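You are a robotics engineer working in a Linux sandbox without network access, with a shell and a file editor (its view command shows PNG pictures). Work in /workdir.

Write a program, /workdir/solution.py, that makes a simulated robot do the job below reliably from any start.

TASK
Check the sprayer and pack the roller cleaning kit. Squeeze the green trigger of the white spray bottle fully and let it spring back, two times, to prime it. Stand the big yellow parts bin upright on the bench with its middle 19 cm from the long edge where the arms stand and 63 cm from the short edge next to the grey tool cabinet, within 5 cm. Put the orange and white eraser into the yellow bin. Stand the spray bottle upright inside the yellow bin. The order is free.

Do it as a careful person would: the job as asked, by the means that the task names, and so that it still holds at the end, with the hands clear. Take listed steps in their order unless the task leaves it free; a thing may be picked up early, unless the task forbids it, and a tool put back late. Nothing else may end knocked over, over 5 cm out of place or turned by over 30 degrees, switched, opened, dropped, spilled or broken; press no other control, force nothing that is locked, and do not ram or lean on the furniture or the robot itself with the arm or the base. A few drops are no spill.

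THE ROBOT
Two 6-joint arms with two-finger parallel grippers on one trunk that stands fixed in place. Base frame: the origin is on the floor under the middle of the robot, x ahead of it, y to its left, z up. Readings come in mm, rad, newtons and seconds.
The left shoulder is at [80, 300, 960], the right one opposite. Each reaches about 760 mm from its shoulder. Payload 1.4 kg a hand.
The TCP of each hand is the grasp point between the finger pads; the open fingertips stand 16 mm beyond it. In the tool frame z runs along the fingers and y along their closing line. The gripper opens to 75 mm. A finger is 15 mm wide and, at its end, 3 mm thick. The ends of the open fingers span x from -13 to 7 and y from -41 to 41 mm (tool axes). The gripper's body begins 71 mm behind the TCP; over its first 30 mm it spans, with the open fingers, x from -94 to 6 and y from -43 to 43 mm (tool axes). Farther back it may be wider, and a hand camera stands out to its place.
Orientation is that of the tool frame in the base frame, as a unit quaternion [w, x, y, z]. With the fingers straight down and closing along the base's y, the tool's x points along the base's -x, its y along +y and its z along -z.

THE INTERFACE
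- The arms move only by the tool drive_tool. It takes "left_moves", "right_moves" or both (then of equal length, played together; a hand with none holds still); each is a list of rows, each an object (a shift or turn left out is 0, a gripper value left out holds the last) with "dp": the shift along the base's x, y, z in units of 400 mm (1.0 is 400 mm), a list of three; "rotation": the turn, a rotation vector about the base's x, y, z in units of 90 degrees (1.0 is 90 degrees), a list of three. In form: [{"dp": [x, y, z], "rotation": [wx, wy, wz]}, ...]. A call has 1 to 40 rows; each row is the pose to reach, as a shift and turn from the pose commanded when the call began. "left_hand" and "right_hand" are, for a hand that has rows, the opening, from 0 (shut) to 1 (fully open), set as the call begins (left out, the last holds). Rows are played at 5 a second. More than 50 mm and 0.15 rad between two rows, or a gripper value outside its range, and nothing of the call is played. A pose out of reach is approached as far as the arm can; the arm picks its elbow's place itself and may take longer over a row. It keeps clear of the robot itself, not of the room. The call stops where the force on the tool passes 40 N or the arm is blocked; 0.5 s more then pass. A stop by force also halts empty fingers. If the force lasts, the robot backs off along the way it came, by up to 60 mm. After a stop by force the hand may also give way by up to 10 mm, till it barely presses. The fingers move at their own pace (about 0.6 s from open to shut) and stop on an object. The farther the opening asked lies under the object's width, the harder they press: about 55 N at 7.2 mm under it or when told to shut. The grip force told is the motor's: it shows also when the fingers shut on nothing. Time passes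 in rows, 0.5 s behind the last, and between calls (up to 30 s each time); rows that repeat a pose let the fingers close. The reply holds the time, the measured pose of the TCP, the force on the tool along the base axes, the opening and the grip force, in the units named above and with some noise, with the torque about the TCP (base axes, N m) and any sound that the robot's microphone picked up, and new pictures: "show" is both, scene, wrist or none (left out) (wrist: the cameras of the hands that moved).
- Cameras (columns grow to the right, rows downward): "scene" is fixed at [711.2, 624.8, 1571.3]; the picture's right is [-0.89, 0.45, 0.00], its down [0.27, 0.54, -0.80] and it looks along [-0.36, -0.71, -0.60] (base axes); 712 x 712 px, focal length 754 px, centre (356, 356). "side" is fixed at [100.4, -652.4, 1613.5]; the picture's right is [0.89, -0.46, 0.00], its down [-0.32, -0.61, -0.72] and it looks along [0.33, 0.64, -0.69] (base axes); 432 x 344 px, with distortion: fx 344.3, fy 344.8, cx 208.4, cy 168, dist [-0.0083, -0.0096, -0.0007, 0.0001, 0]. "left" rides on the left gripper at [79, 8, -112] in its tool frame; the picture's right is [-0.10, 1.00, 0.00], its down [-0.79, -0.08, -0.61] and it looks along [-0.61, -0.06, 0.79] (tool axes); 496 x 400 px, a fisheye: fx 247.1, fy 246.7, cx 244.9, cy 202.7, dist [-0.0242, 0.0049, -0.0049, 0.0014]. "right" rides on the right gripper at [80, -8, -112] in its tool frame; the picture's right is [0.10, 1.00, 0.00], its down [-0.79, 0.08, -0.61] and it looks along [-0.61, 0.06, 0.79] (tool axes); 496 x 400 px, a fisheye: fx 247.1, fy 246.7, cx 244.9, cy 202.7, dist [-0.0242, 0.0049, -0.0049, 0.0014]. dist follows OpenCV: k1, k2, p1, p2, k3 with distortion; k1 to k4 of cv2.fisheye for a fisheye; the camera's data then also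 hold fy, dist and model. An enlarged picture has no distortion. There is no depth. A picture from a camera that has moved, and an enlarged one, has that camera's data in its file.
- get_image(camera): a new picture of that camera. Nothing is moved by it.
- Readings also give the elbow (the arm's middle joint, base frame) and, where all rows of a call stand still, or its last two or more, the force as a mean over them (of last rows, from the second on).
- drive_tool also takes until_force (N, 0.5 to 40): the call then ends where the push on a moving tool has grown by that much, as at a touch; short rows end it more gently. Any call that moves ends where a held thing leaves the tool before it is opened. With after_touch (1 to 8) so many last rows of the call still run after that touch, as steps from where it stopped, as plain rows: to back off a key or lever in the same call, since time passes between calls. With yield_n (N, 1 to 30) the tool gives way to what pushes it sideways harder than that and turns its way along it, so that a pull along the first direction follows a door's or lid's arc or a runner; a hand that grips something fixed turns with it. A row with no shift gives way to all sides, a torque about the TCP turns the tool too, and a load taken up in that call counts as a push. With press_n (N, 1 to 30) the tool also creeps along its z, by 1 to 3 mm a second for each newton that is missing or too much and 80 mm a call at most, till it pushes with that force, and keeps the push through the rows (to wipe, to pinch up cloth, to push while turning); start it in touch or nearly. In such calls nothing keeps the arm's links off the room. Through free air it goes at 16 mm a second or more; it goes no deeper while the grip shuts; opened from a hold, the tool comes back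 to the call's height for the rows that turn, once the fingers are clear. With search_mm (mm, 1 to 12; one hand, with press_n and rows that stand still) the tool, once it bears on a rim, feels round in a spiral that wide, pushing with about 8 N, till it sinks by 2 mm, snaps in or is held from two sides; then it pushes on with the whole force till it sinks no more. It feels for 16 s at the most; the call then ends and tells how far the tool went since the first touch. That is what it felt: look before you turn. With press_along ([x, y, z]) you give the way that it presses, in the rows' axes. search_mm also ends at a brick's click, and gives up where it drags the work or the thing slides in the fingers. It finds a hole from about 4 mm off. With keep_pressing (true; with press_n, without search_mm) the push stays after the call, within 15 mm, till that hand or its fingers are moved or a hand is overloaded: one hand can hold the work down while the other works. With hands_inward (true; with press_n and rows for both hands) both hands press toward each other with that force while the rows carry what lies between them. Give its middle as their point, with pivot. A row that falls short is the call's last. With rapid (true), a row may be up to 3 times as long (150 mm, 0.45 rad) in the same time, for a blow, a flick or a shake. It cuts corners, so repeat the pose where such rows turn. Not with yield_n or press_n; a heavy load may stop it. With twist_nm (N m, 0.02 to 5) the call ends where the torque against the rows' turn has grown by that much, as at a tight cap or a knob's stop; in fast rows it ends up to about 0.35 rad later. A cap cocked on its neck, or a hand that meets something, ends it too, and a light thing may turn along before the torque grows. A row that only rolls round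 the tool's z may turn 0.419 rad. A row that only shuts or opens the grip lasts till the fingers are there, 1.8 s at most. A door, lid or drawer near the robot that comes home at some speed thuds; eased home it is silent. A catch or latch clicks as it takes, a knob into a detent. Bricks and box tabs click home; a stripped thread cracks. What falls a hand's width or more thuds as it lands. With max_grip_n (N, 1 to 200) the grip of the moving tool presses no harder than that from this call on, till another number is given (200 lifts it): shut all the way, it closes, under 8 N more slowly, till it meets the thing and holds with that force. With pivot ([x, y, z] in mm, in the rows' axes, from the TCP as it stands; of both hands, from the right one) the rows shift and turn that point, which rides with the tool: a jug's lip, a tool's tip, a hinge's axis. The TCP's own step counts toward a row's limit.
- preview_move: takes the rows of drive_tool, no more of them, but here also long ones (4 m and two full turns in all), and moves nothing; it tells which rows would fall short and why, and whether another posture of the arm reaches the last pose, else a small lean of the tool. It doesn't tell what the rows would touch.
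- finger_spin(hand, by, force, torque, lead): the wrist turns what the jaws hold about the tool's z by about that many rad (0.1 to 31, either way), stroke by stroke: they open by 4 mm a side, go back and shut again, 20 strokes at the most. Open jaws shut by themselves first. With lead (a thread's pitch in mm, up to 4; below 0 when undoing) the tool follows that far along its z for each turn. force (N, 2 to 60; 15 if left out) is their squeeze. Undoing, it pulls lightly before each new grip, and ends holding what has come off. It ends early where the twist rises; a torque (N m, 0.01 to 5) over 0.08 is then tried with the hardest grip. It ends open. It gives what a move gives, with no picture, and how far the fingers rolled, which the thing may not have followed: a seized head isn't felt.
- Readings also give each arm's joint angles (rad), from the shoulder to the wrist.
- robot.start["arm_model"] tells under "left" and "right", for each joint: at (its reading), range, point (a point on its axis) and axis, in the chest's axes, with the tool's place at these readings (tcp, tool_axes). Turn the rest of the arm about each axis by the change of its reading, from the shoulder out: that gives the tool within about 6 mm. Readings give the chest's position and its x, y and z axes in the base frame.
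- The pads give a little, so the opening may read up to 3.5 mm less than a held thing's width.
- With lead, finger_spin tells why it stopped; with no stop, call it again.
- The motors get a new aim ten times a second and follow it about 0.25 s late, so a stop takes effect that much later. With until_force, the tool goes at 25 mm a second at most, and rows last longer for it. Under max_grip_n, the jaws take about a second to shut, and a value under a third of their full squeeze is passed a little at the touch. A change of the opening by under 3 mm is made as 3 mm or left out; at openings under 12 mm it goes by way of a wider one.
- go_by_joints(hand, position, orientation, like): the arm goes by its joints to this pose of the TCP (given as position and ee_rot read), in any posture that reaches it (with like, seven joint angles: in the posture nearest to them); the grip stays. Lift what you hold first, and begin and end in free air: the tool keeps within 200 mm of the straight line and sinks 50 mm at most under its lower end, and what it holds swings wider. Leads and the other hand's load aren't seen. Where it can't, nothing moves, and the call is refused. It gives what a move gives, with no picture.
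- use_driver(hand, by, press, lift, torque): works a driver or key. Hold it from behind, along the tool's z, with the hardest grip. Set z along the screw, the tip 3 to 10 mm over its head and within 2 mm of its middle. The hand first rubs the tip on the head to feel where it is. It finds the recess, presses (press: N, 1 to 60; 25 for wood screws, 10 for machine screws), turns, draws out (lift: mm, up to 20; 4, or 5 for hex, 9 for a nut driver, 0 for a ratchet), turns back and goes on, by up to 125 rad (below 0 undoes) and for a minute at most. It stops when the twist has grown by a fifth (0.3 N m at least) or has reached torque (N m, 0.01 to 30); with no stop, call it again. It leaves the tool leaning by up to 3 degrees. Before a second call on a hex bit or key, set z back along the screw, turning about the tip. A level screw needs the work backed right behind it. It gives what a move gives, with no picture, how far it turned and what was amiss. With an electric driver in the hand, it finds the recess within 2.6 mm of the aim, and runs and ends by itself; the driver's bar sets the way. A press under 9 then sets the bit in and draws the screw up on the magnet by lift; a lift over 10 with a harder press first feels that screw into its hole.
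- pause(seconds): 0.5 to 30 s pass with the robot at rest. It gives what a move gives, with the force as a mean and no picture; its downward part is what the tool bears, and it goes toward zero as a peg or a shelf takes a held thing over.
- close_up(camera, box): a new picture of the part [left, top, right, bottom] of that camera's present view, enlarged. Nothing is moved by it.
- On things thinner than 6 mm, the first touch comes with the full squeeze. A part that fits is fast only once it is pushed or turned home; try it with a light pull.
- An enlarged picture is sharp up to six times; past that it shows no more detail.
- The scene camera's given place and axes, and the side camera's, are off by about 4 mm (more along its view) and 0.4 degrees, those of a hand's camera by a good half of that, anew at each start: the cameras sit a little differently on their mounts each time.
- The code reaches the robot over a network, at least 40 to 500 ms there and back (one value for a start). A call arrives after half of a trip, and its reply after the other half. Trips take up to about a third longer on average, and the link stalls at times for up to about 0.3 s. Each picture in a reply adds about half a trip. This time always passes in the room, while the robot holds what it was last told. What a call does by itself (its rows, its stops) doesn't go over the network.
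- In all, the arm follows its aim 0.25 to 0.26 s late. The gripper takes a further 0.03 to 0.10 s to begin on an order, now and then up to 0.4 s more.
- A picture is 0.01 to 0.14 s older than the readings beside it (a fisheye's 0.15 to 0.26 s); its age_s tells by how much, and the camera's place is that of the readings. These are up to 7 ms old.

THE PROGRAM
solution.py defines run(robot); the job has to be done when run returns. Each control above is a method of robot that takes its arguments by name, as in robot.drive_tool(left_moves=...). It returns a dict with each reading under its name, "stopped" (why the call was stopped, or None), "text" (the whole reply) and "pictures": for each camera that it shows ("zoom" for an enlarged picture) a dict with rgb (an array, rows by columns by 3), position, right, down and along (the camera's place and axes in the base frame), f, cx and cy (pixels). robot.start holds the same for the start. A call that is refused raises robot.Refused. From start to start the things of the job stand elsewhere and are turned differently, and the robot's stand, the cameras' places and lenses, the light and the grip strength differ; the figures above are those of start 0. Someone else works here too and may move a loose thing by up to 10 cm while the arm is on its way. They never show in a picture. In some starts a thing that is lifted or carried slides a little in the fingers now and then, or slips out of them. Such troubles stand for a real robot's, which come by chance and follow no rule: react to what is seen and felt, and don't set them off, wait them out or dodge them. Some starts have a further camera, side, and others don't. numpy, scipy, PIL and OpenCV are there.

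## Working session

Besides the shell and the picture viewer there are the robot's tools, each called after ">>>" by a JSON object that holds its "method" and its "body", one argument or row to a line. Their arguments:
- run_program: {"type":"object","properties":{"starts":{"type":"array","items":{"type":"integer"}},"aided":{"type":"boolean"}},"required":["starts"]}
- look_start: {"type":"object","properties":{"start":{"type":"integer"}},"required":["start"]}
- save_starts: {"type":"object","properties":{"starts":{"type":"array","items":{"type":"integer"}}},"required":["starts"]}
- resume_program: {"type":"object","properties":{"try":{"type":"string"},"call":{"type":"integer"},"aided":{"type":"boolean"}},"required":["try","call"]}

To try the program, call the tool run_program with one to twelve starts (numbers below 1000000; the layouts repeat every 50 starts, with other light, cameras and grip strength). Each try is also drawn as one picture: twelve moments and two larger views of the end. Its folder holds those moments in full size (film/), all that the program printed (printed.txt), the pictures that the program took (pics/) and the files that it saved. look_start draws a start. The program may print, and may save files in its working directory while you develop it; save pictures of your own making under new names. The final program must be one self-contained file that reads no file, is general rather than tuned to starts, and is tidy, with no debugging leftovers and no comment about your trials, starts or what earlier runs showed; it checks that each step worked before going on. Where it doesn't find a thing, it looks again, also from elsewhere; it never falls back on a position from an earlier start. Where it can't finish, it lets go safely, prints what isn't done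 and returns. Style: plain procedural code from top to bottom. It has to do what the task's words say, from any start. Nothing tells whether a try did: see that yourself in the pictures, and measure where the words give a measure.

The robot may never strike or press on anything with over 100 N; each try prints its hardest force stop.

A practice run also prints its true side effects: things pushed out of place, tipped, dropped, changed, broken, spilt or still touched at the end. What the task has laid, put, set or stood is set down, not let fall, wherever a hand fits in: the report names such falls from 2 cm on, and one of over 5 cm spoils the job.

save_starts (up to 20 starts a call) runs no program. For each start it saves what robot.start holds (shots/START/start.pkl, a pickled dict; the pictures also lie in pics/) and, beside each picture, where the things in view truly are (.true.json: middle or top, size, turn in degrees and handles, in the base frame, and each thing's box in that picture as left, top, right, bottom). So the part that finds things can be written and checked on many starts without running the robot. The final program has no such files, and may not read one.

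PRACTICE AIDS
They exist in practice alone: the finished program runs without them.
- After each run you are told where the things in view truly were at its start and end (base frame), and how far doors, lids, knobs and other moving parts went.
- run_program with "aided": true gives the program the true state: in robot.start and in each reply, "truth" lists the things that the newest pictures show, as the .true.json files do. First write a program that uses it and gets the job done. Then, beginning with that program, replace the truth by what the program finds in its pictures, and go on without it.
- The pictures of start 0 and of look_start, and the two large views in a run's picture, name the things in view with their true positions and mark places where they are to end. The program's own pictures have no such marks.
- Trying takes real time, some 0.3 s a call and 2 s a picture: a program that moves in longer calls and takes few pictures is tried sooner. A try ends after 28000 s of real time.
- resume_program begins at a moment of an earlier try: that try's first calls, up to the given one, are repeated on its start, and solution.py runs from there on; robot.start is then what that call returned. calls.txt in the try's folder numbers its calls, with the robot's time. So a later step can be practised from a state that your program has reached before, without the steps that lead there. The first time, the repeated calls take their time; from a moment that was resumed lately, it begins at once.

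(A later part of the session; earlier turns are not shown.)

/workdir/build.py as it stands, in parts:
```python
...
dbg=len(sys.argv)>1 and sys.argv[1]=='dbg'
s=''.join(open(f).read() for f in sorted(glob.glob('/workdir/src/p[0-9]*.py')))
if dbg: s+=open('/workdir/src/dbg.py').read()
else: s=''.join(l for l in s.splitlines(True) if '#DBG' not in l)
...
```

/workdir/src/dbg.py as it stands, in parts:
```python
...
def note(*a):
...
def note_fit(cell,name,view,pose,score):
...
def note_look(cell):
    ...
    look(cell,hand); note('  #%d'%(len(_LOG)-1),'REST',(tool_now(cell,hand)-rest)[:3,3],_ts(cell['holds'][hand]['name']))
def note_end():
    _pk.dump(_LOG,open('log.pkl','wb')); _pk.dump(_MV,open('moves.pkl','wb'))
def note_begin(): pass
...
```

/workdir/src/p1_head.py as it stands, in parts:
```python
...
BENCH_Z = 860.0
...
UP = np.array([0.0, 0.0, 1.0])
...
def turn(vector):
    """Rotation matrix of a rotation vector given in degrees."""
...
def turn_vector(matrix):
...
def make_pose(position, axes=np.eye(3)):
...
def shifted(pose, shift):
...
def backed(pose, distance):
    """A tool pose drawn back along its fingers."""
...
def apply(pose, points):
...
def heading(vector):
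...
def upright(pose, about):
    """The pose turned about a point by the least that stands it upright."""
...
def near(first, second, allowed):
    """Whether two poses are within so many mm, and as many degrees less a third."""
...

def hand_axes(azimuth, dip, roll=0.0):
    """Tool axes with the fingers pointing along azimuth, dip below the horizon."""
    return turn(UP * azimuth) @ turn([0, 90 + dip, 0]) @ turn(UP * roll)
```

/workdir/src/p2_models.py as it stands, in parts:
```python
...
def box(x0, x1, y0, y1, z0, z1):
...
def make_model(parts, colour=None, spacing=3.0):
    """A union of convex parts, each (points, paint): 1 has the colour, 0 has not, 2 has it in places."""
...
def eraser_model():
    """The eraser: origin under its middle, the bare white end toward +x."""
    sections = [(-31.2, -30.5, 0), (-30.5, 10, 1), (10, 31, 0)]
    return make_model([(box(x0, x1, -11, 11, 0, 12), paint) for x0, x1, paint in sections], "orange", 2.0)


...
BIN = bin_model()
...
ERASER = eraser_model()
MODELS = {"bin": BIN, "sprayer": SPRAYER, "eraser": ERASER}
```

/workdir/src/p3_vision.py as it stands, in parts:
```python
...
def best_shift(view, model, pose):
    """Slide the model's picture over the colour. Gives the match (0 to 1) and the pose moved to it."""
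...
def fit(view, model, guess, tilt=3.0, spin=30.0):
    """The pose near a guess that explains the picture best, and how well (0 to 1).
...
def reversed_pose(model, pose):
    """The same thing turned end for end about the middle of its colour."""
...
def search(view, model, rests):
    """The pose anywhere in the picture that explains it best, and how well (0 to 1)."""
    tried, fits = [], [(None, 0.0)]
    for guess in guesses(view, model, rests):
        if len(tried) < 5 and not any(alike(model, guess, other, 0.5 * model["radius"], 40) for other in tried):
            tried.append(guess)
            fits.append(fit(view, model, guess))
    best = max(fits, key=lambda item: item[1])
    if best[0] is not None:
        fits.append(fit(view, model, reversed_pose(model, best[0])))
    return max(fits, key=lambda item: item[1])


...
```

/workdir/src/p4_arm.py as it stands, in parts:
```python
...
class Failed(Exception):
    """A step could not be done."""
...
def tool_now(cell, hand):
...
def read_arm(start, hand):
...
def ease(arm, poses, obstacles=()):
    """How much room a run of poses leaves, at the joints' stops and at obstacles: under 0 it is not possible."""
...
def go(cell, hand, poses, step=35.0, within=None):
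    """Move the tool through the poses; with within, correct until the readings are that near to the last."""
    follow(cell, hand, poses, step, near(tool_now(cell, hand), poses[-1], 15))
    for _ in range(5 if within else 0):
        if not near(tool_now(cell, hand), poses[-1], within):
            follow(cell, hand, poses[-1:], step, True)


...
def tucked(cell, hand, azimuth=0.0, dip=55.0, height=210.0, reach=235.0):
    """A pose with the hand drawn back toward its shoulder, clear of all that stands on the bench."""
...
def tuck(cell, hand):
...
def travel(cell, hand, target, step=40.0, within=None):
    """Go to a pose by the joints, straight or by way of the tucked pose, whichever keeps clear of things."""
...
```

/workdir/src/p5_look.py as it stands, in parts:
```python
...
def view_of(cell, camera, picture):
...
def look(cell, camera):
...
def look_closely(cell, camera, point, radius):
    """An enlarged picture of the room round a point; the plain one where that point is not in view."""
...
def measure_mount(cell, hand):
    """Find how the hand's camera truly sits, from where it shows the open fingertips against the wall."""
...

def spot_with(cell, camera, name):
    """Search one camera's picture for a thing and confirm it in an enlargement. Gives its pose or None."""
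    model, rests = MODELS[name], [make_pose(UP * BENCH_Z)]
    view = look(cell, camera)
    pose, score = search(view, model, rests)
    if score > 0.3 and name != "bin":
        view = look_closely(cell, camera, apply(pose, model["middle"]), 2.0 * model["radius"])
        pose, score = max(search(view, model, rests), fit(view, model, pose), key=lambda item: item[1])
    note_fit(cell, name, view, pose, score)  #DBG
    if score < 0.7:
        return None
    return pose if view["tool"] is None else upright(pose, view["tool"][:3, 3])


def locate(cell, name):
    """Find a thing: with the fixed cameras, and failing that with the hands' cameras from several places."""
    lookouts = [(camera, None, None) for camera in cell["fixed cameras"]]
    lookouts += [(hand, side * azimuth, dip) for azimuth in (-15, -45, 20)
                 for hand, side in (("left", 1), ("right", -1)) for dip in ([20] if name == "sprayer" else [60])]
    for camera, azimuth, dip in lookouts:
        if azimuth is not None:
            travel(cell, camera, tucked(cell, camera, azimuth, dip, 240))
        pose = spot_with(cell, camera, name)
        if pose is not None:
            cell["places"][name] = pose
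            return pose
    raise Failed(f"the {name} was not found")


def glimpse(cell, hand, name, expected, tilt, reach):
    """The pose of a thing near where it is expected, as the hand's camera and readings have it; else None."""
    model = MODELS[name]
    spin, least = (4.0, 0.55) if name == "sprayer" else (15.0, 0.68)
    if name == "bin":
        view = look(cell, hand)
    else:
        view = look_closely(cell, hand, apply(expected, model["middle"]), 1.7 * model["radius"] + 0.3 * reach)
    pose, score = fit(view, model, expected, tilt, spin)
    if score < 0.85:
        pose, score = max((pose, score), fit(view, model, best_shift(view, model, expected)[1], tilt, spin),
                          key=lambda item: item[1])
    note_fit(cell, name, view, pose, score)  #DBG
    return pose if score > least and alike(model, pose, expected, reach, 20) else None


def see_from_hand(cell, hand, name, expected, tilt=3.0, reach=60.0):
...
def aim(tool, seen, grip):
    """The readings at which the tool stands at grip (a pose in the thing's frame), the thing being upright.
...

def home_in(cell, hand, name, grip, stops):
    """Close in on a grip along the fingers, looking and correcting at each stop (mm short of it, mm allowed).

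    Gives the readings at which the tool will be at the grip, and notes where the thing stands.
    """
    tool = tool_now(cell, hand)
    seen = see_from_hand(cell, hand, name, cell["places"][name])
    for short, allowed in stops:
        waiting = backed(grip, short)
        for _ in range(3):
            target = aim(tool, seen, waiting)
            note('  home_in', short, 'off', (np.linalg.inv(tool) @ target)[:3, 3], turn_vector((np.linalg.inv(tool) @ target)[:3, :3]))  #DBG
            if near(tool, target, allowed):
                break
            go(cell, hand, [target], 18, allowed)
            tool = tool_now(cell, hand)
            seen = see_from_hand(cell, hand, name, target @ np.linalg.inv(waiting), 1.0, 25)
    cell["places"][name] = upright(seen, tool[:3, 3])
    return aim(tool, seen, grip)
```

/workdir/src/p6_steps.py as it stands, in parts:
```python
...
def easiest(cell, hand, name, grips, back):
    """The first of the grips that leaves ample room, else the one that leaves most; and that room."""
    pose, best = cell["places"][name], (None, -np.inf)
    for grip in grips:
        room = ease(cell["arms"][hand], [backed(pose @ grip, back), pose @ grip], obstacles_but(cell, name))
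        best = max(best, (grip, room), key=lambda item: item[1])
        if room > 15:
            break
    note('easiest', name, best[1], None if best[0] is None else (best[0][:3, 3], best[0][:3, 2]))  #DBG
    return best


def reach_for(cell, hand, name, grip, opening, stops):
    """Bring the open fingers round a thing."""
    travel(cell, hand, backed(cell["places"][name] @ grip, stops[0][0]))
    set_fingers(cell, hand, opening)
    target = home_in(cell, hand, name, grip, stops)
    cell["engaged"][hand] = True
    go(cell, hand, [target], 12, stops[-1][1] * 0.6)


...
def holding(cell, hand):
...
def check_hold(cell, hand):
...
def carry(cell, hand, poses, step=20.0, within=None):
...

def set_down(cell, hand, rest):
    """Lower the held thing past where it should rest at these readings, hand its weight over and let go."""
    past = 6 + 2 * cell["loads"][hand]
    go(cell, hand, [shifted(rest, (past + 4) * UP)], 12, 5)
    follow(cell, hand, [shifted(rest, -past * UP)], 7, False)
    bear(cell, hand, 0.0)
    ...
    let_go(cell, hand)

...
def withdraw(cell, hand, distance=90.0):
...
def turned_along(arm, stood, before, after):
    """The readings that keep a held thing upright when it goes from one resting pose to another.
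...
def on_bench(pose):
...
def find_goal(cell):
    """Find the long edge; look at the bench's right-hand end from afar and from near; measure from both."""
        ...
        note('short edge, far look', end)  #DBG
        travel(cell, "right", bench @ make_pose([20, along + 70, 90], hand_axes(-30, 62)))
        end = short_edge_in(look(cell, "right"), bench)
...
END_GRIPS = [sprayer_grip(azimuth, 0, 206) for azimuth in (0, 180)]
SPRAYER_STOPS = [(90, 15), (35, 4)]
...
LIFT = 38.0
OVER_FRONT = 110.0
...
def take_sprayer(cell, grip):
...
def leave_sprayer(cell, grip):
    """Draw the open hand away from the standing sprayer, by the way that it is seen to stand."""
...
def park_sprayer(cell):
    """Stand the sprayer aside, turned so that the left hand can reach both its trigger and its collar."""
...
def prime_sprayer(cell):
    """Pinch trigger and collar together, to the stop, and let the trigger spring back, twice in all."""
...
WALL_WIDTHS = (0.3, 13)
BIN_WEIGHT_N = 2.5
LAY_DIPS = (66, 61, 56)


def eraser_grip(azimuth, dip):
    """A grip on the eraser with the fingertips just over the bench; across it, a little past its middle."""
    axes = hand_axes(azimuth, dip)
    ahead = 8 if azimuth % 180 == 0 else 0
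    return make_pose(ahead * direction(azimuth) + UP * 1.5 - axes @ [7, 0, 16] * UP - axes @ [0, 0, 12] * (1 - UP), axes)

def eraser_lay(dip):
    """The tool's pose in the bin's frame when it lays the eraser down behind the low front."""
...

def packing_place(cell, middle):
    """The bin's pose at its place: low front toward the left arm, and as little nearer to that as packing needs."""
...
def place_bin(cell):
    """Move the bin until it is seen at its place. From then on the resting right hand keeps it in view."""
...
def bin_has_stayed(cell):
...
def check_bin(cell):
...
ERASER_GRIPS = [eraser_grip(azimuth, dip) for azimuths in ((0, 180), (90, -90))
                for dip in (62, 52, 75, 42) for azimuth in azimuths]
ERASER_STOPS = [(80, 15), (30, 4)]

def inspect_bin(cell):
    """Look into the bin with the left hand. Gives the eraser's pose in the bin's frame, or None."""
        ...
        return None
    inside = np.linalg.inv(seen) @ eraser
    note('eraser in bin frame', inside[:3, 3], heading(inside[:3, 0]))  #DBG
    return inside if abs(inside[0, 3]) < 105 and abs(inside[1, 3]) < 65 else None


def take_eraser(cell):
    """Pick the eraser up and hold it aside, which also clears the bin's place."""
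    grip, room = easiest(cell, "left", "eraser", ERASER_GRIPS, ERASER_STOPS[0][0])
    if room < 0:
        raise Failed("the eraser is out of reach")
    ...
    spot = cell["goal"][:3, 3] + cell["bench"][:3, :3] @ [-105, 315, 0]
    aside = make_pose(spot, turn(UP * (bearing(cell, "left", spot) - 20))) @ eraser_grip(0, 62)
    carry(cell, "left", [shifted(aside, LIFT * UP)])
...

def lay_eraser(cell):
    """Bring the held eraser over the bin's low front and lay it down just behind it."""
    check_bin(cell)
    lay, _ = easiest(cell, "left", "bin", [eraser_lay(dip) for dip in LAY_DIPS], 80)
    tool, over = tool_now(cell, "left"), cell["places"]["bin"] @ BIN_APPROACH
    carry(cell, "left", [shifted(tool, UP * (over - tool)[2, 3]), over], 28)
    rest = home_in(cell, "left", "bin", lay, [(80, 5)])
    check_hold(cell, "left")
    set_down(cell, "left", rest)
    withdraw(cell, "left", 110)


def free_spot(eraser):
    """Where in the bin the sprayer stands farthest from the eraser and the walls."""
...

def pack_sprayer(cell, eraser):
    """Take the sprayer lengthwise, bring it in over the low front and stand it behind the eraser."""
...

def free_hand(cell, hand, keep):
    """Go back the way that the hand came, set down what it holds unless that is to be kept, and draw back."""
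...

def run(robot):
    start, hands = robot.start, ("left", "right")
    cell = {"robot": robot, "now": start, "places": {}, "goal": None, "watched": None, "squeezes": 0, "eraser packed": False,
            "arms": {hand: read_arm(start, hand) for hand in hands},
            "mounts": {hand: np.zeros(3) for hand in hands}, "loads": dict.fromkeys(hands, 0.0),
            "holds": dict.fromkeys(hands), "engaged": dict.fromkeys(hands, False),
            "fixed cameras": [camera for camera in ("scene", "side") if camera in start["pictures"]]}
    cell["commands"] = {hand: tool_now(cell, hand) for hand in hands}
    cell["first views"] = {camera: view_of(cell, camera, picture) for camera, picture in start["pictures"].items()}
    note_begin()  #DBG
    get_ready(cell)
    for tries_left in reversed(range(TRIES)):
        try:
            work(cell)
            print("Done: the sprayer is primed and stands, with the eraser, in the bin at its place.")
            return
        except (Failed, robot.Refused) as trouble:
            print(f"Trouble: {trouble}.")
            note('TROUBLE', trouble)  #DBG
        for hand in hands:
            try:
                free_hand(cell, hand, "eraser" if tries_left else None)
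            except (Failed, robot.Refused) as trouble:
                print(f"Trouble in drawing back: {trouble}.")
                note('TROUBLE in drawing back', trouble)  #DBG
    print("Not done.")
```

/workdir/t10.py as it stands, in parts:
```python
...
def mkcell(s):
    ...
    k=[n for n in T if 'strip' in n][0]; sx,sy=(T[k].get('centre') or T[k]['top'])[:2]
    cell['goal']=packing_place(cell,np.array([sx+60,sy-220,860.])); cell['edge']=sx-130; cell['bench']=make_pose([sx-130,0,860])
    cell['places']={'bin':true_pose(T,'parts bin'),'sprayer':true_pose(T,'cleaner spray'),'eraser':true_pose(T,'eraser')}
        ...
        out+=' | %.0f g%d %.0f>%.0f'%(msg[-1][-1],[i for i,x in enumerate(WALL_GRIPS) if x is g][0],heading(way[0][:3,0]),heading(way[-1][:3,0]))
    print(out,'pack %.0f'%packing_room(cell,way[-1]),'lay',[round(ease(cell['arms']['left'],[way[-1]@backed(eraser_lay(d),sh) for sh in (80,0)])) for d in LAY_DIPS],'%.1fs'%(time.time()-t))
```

```bash
cd /workdir && cp -r src src_v3 && python3 - <<'E'
import re
def sub(f,a,b,n=1):
    s=open(f).read(); assert s.count(a)>=1,(f,a); assert n!=1 or s.count(a)==1,(f,a,s.count(a)); open(f,'w').write(s.replace(a,b))
sub('src/p2_models.py','''[(-31.2, -30.5, 0), (-30.5, 10, 1), (10, 31, 0)]
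    return make_model([(box(x0, x1, -11, 11, 0, 12), paint)''','''[(-31.2, -30.5, 0), (-30.5, 7.7, 1), (7.7, 31, 0)]
    return make_model([(box(x0, x1, -11, 11, 0, 11.7), paint)''')
sub('src/p4_arm.py','for _ in range(5 if within else 0):','for _ in range(4 if within else 0):')
# locate
s=open('src/p5_look.py').read()
a=s.index('def spot_with'); b=s.index('def glimpse')
s=s[:a]+'''def spot_with(cell, camera, name):
    """Search one camera's picture for a thing, and then an enlargement. Gives its pose and how well that fits."""
    model, rests = MODELS[name], [make_pose(UP * BENCH_Z)]
    view = look(cell, camera)
    pose, score = search(view, model, rests)
    if score > 0.3 and name != "bin":
        view = look_closely(cell, camera, apply(pose, model["middle"]), 2.0 * model["radius"])
        pose, score = best_of([search(view, model, rests), fit(view, model, pose)])
    note_fit(cell, name, view, pose, score)  #DBG
    if pose is not None and view["tool"] is not None:
        pose = upright(pose, view["tool"][:3, 3])
    return pose, score


def locate(cell, name):
    """Find a thing: with the fixed cameras, and while in doubt with the free hands' cameras from several places."""
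    lookouts = [(camera, None) for camera in cell["fixed cameras"]]
    lookouts += [(hand, tucked(cell, hand, side * azimuth, 20 if name == "sprayer" else 60, 240))
                 for azimuth in (-15, -45, 20) for hand, side in (("left", 1), ("right", -1))
                 if cell["holds"][hand] is None]
    pose, score = None, 0.0
    for camera, lookout in lookouts:
        if lookout is not None:
            travel(cell, camera, lookout)
        pose, score = best_of([(pose, score), spot_with(cell, camera, name)])
        if lookout is not None:
            tuck(cell, camera)
        if score > 0.85:
            break
    if score < 0.7:
        raise Failed(f"the {name} was not found")
    cell["places"][name] = pose
    return pose


'''+s[b:]
s=s.replace('''        pose, score = max((pose, score), fit(view, model, best_shift(view, model, expected)[1], tilt, spin),
                          key=lambda item: item[1])''','''        pose, score = best_of([(pose, score), fit(view, model, best_shift(view, model, expected)[1], tilt, spin)])''')
a=s.index('def home_in')
s=s[:a]+'''def home_in(cell, hand, name, stops, grip):
    """Close in on a grip, looking and correcting at each stop: a pose in the thing's frame and the mm allowed.

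    Gives the readings at which the tool will be at the grip, and notes where the thing stands.
    """
    tool = tool_now(cell, hand)
    seen = see_from_hand(cell, hand, name, cell["places"][name])
    for stop, allowed in stops:
        for _ in range(3):
            target = aim(tool, seen, stop)
            note('  home_in', allowed, 'off', (np.linalg.inv(tool) @ target)[:3, 3], turn_vector((np.linalg.inv(tool) @ target)[:3, :3]))  #DBG
            if near(tool, target, allowed):
                break
            go(cell, hand, [target], 18, allowed)
            tool = tool_now(cell, hand)
            seen = see_from_hand(cell, hand, name, target @ np.linalg.inv(stop), 1.0, 25)
    cell["places"][name] = upright(seen, tool[:3, 3])
    return aim(tool, seen, grip)
'''
open('src/p5_look.py','w').write(s)
sub('src/p1_head.py','''def hand_axes(''','''def best_of(options):
    """The first of the (thing, score) pairs with the highest score."""
    return max(options, key=lambda option: option[1])


def hand_axes(''')
sub('src/p3_vision.py','''    best = max(fits, key=lambda item: item[1])
    if best[0] is not None:
        fits.append(fit(view, model, reversed_pose(model, best[0])))
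    return max(fits, key=lambda item: item[1])''','''    if tried and best_of(fits)[1] > 0:
        fits.append(fit(view, model, reversed_pose(model, best_of(fits)[0])))
    return best_of(fits)''')
f='src/p6_steps.py'
sub(f,'best = max(best, (grip, room), key=lambda item: item[1])','best = best_of([best, (grip, room)])')
sub(f,'target = home_in(cell, hand, name, grip, stops)','target = home_in(cell, hand, name, [(backed(grip, short), allowed) for short, allowed in stops], grip)')
sub(f,'''def set_down(cell, hand, rest):
    """Lower the held thing past where it should rest at these readings, hand its weight over and let go."""
    past = 6 + 2 * cell["loads"][hand]
    go(cell, hand, [shifted(rest, (past + 4) * UP)], 12, 5)
''','''def set_down(cell, hand, rest):
    """Lower the held thing past where it should rest at these readings, hand its weight over and let go."""
    past = 6 + 2 * cell["loads"][hand]
    go(cell, hand, [shifted(rest, (past + 8) * UP)], 12, 5)
''')
sub(f,'''        travel(cell, "right", bench @ make_pose([20, along + 70, 90], hand_axes(-30, 62)))''','''        travel(cell, "right", bench @ make_pose([40, along + 15, 50], hand_axes(-12, 52)))''')
sub(f,'LAY_DIPS = (66, 61, 56)\n','')
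sub(f,'ahead = 8 if','ahead = 12 if')
s=open(f).read()
a=s.index('def eraser_lay'); b=s.index('def packing_place')
s=s[:a]+'''ERASER_LAY = make_pose([63, 0, 3], turn(UP * 180)) @ eraser_grip(0, 56)
ERASER_GATE = make_pose([62, 0, 110], hand_axes(180, 48))
BIN_APPROACH = shifted(ERASER_GATE, [95, 0, 30])
BIN_LOOKOUT = make_pose([90, 0, 195], hand_axes(180, 40, 90))


def sprayer_way(spot):
    """The tool's poses in the bin's frame from beside the low front, over it, to the sprayer's standing on a spot."""
    feet = [(215, -75, LIFT), (195, -28, OVER_FRONT), (110, 0, OVER_FRONT), (*spot, OVER_FRONT), (*spot, 3)]
    return [make_pose(foot, turn(UP * 180)) @ END_GRIPS[0] for foot in feet]


def packing_room(cell, pose):
    """How freely the left hand can pack the bin at this pose."""
    ways = (sprayer_way((-40, 0)), [BIN_LOOKOUT], [BIN_APPROACH, ERASER_GATE, ERASER_LAY])
    return min(ease(cell["arms"]["left"], [pose @ step for step in way]) for way in ways)


'''+s[b:]
s=s.replace('for dip in (62, 52, 75, 42) for azimuth','for dip in (56, 64, 48, 72) for azimuth').replace('@ eraser_grip(0, 62)','@ eraser_grip(0, 56)')
a=s.index('    inside = np.linalg.inv(seen) @ eraser'); b=s.index('def take_eraser')
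s=s[:a]+'''    inside = np.linalg.inv(seen) @ eraser
    middle, camera = apply(inside, ERASER["middle"]), apply(np.linalg.inv(seen), view["position"])
    note('eraser in bin frame raw', inside[:3, 3], heading(inside[:3, 0]))  #DBG
    inside = shifted(inside, (middle - camera) * (BIN_FLOOR - inside[2, 3]) / (middle - camera)[2])
    note('eraser in bin frame', inside[:3, 3], heading(inside[:3, 0]), _inbin())  #DBG
    return inside if is_inside(inside) else None


'''+s[b:]
s=s.replace('def inspect_bin','''def is_inside(pose):
    """Whether a pose in the bin's frame is over its floor."""
    return abs(pose[0, 3]) < 105 and abs(pose[1, 3]) < 65


def inspect_bin''').replace('BIN_WEIGHT_N = 2.5\n','BIN_WEIGHT_N = 2.5\nBIN_FLOOR = 3.5\n')
a=s.index('def lay_eraser'); b=s.index('def free_spot')
s=s[:a]+'''def lay_eraser(cell):
    """Bring the held eraser over the bin's low front and lower it just behind that."""
    check_bin(cell)
    tool, approach = tool_now(cell, "left"), cell["places"]["bin"] @ BIN_APPROACH
    carry(cell, "left", [shifted(tool, UP * (approach - tool)[2, 3]), approach], 28)
    cell["look into bin"] = True
    rest = home_in(cell, "left", "bin", [(ERASER_GATE, 6)], ERASER_LAY)
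    check_hold(cell, "left")
    set_down(cell, "left", rest)
    withdraw(cell, "left", 110)


'''+s[b:]
a=s.index('def pack_sprayer'); b=s.index('def free_hand')
s=s[:a]+'''def pack_sprayer(cell):
    """Take the sprayer lengthwise, bring it in over the low front and stand it behind the eraser."""
    arm, spot = cell["arms"]["left"], free_spot(cell["eraser in bin"])
    if easiest(cell, "left", "sprayer", END_GRIPS, SPRAYER_STOPS[0][0])[1] < 3:
        park_sprayer(cell)
    grip, _ = easiest(cell, "left", "sprayer", END_GRIPS, SPRAYER_STOPS[0][0])
    stood = take_sprayer(cell, grip)
    before = on_bench(cell["places"]["sprayer"])
    beside, *over, rest = (turned_along(arm, stood, before, cell["places"]["bin"] @ step @ np.linalg.inv(grip))
                           for step in sprayer_way(spot))
    carry(cell, "left", [beside], 18)
    check_bin(cell)
    carry(cell, "left", over, 14, 10)
    note_look(cell)  #DBG
    set_down(cell, "left", rest)
    leave_sprayer(cell, grip)
    tuck(cell, "left")


# ---------------------------------------------------------------- the job

SQUEEZES = 2
TRIES = 10


def sprayer_is_packed(cell):
    places = cell["places"]
    return "bin" in places and "sprayer" in places and is_inside(np.linalg.inv(places["bin"]) @ places["sprayer"])


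def get_ready(cell):
    """Draw both hands back from the bench and see how the left hand's camera sits."""
    for hand in cell["arms"]:
        tool = tool_now(cell, hand)
        go(cell, hand, [make_pose([tool[0, 3] - 35, tool[1, 3], max(tool[2, 3], BENCH_Z + 150)], tool[:3, :3]),
                        tucked(cell, hand)])
    go(cell, "left", [tucked(cell, "left", 0, -10)])
    measure_mount(cell, "left")
    go(cell, "left", [tucked(cell, "left")])


def work(cell):
    """Do what is still to be done, going by where the things are found to be now."""
    if not cell["places"]:
        get_ready(cell)
    if not bin_has_stayed(cell):
        cell["watched"] = None
        locate(cell, "bin")
    locate(cell, "sprayer")
    if cell["goal"] is None:
        find_goal(cell)
    if not holding(cell, "left") and not cell["look into bin"]:
        locate(cell, "eraser")
        if cell["squeezes"] < SQUEEZES:
            prime_sprayer(cell)
        take_eraser(cell)
    if cell["watched"] is None:
        place_bin(cell)
    if holding(cell, "left"):
        lay_eraser(cell)
    if cell["eraser in bin"] is None:
        cell["eraser in bin"] = inspect_bin(cell)
    if cell["eraser in bin"] is None:
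        cell["look into bin"] = False
        raise Failed("the eraser is not in the bin")
    if not sprayer_is_packed(cell):
        check_bin(cell)
        pack_sprayer(cell)
        locate(cell, "sprayer")
    check_bin(cell)
    if not sprayer_is_packed(cell):
        raise Failed("the sprayer does not stand in the bin")
    note_look(cell)  #DBG


'''+s[b:]
a=s.index('def run(')
s=s[:a]+'''def run(robot):
    start, hands = robot.start, ("left", "right")
    cell = {"robot": robot, "now": start, "places": {}, "goal": None, "watched": None, "squeezes": 0,
            "look into bin": False, "eraser in bin": None,
            "arms": {hand: read_arm(start, hand) for hand in hands},
            "mounts": {hand: np.zeros(3) for hand in hands}, "loads": dict.fromkeys(hands, 0.0),
            "holds": dict.fromkeys(hands), "engaged": dict.fromkeys(hands, False),
            "fixed cameras": [camera for camera in ("scene", "side") if camera in start["pictures"]]}
    cell["commands"] = {hand: tool_now(cell, hand) for hand in hands}
    cell["first views"] = {camera: view_of(cell, camera, picture) for camera, picture in start["pictures"].items()}
    note_begin()  #DBG
    for tries_left in reversed(range(TRIES)):
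        try:
            work(cell)
            print("Done: the sprayer is primed and stands, with the eraser, in the bin at its place.")
            return
        except (Failed, robot.Refused) as trouble:
            print(f"Trouble: {trouble}.")
            note('TROUBLE', trouble)  #DBG
        for hand in hands:
            try:
                free_hand(cell, hand, "eraser" if tries_left else None)
            except (Failed, robot.Refused) as trouble:
                print(f"Trouble in drawing back: {trouble}.")
                note('TROUBLE in drawing back', trouble)  #DBG
    steps = {"prime the sprayer": cell["squeezes"] >= SQUEEZES, "stand the bin at its place": cell["watched"] is not None,
             "put the eraser into the bin": cell["eraser in bin"] is not None,
             "stand the sprayer in the bin": sprayer_is_packed(cell)}
    print("Not done:", ", ".join(step for step, done in steps.items() if not done) or "the last check")
'''
open(f,'w').write(s)
sub('src/dbg.py','def note_end','''def _inbin():
    if 'eraser' not in _ST or 'parts bin' not in _ST: return ''
    b,e=_ST['parts bin'],_ST['eraser']
    return 'T %s'%(turn(UP*(90-b['yaw']))@(np.array(e['centre'])-b['centre']))[:2]
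def note_end''')
sub('t10.py',""",'lay',[round(ease(cell['arms']['left'],[way[-1]@backed(eraser_lay(d),sh) for sh in (80,0)])) for d in LAY_DIPS]""",""",'lay',[round(ease(cell['arms']['left'],[way[-1]@p],[(BIN,way[-1])])) for p in (BIN_APPROACH,ERASER_GATE,ERASER_LAY)],'nearer %.0f'%np.linalg.norm(cell['goal'][:2,3]-cell['true'])""")
sub('t10.py',"cell['edge']=sx-130;","cell['true']=np.array([sx+60,sy-220]); cell['edge']=sx-130;")
E
python3 t10.py | cut -c1-170; python3 build.py dbg
```

```text
 0 edge  2.8 -0.4 spr 33 work -18 eraser 43 #1 | 7 g18 -88>-159 | 9 g3 -159>153 pack 29 lay [55, 19, 2] nearer 6 0.6s
 1 edge  7.6 -0.6 spr 47 work -9 eraser 43 #1 | 6 g7 -180>144 pack 32 lay [55, 20, 2] nearer 6 0.2s
 2 edge  7.9  0.5 spr 42 work -8 eraser 43 #0 | 20 g17 92>141 pack 15 lay [53, 19, 2] nearer 6 0.2s
 3 edge  3.5 -0.2 spr 46 work -1 eraser 43 #1 | 5 g7 -179>144 pack 32 lay [55, 20, 2] nearer 6 0.2s
 4 edge -1.1  0.3 spr 25 work -1 eraser 43 #0 | 8 g2 1>81 | 20 g15 81>141 pack 32 lay [57, 19, 2] nearer 6 0.8s
 5 edge  1.3 -0.4 spr 32 work -1 eraser 43 #1 | 9 g17 91>144 pack 32 lay [55, 20, 2] nearer 6 0.2s
 6 edge -2.7 -0.1 spr 18 work -8 eraser 43 #0 | 13 g2 -1>69 | 9 g17 69>144 pack 32 lay [55, 20, 2] nearer 6 0.8s
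 7 edge  3.3 -0.6 spr 30 work -19 eraser 43 #0 | 6 g7 -180>144 pack 32 lay [55, 20, 2] nearer 6 0.2s
 8 edge  2.9  0.4 spr 32 work -9 eraser 36 #1 | 6 g7 -179>144 pack 32 lay [55, 20, 2] nearer 6 0.2s
 9 edge -0.4 -0.4 spr 32 work -52 eraser 43 #0 | 10 g7 -180>141 pack 15 lay [53, 19, 2] nearer 6 0.2s
10 edge  5.4 -0.4 spr 13 work -0 eraser 43 #1 | 9 g18 -89>-156 | 6 g7 -156>144 pack 32 lay [55, 20, 2] nearer 6 0.5s
11 edge  0.6  0.0 spr 48 work -50 eraser 28 #0 | 9 g18 -91>-156 | 6 g7 -156>144 pack 32 lay [55, 20, 2] nearer 6 0.6s
12 edge  0.9  0.1 spr 11 work -36 eraser 43 #0 | 6 g7 -180>144 pack 32 lay [55, 20, 2] nearer 6 0.2s
13 edge  0.3 -0.1 spr 30 work -2 eraser 37 #1 | 12 g2 0>66 | 20 g17 66>141 pack 15 lay [53, 19, 2] nearer 6 0.8s
14 edge -3.8  0.6 spr 25 work -62 eraser 40 #0 | 5 g7 -180>144 pack 32 lay [55, 20, 2] nearer 6 0.2s
15 edge  3.2  0.5 spr 16 work -29 eraser 43 #1 | 16 g19 -180>141 pack 32 lay [57, 19, 2] nearer 6 0.2s
16 edge -4.8 -0.3 spr 43 work -58 eraser 42 #0 | 9 g3 -179>153 pack 29 lay [55, 19, 2] nearer 6 0.2s
17 edge -1.0 -0.2 spr 17 work -23 eraser 43 #0 | 15 g19 89>148 pack 32 lay [57, 19, 2] nearer 6 0.2s
18 edge  6.9 -0.4 spr 19 work -20 eraser 43 #0 | 7 g18 -93>-152 | 6 g11 -152>148 pack 32 lay [57, 19, 2] nearer 6 0.6s
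19 edge  0.8  0.5 spr 23 work -15 eraser 43 #1 | 5 g18 -90>-155 | 18 g7 -155>157 pack 27 lay [55, 19, 2] nearer 6 0.6s
```

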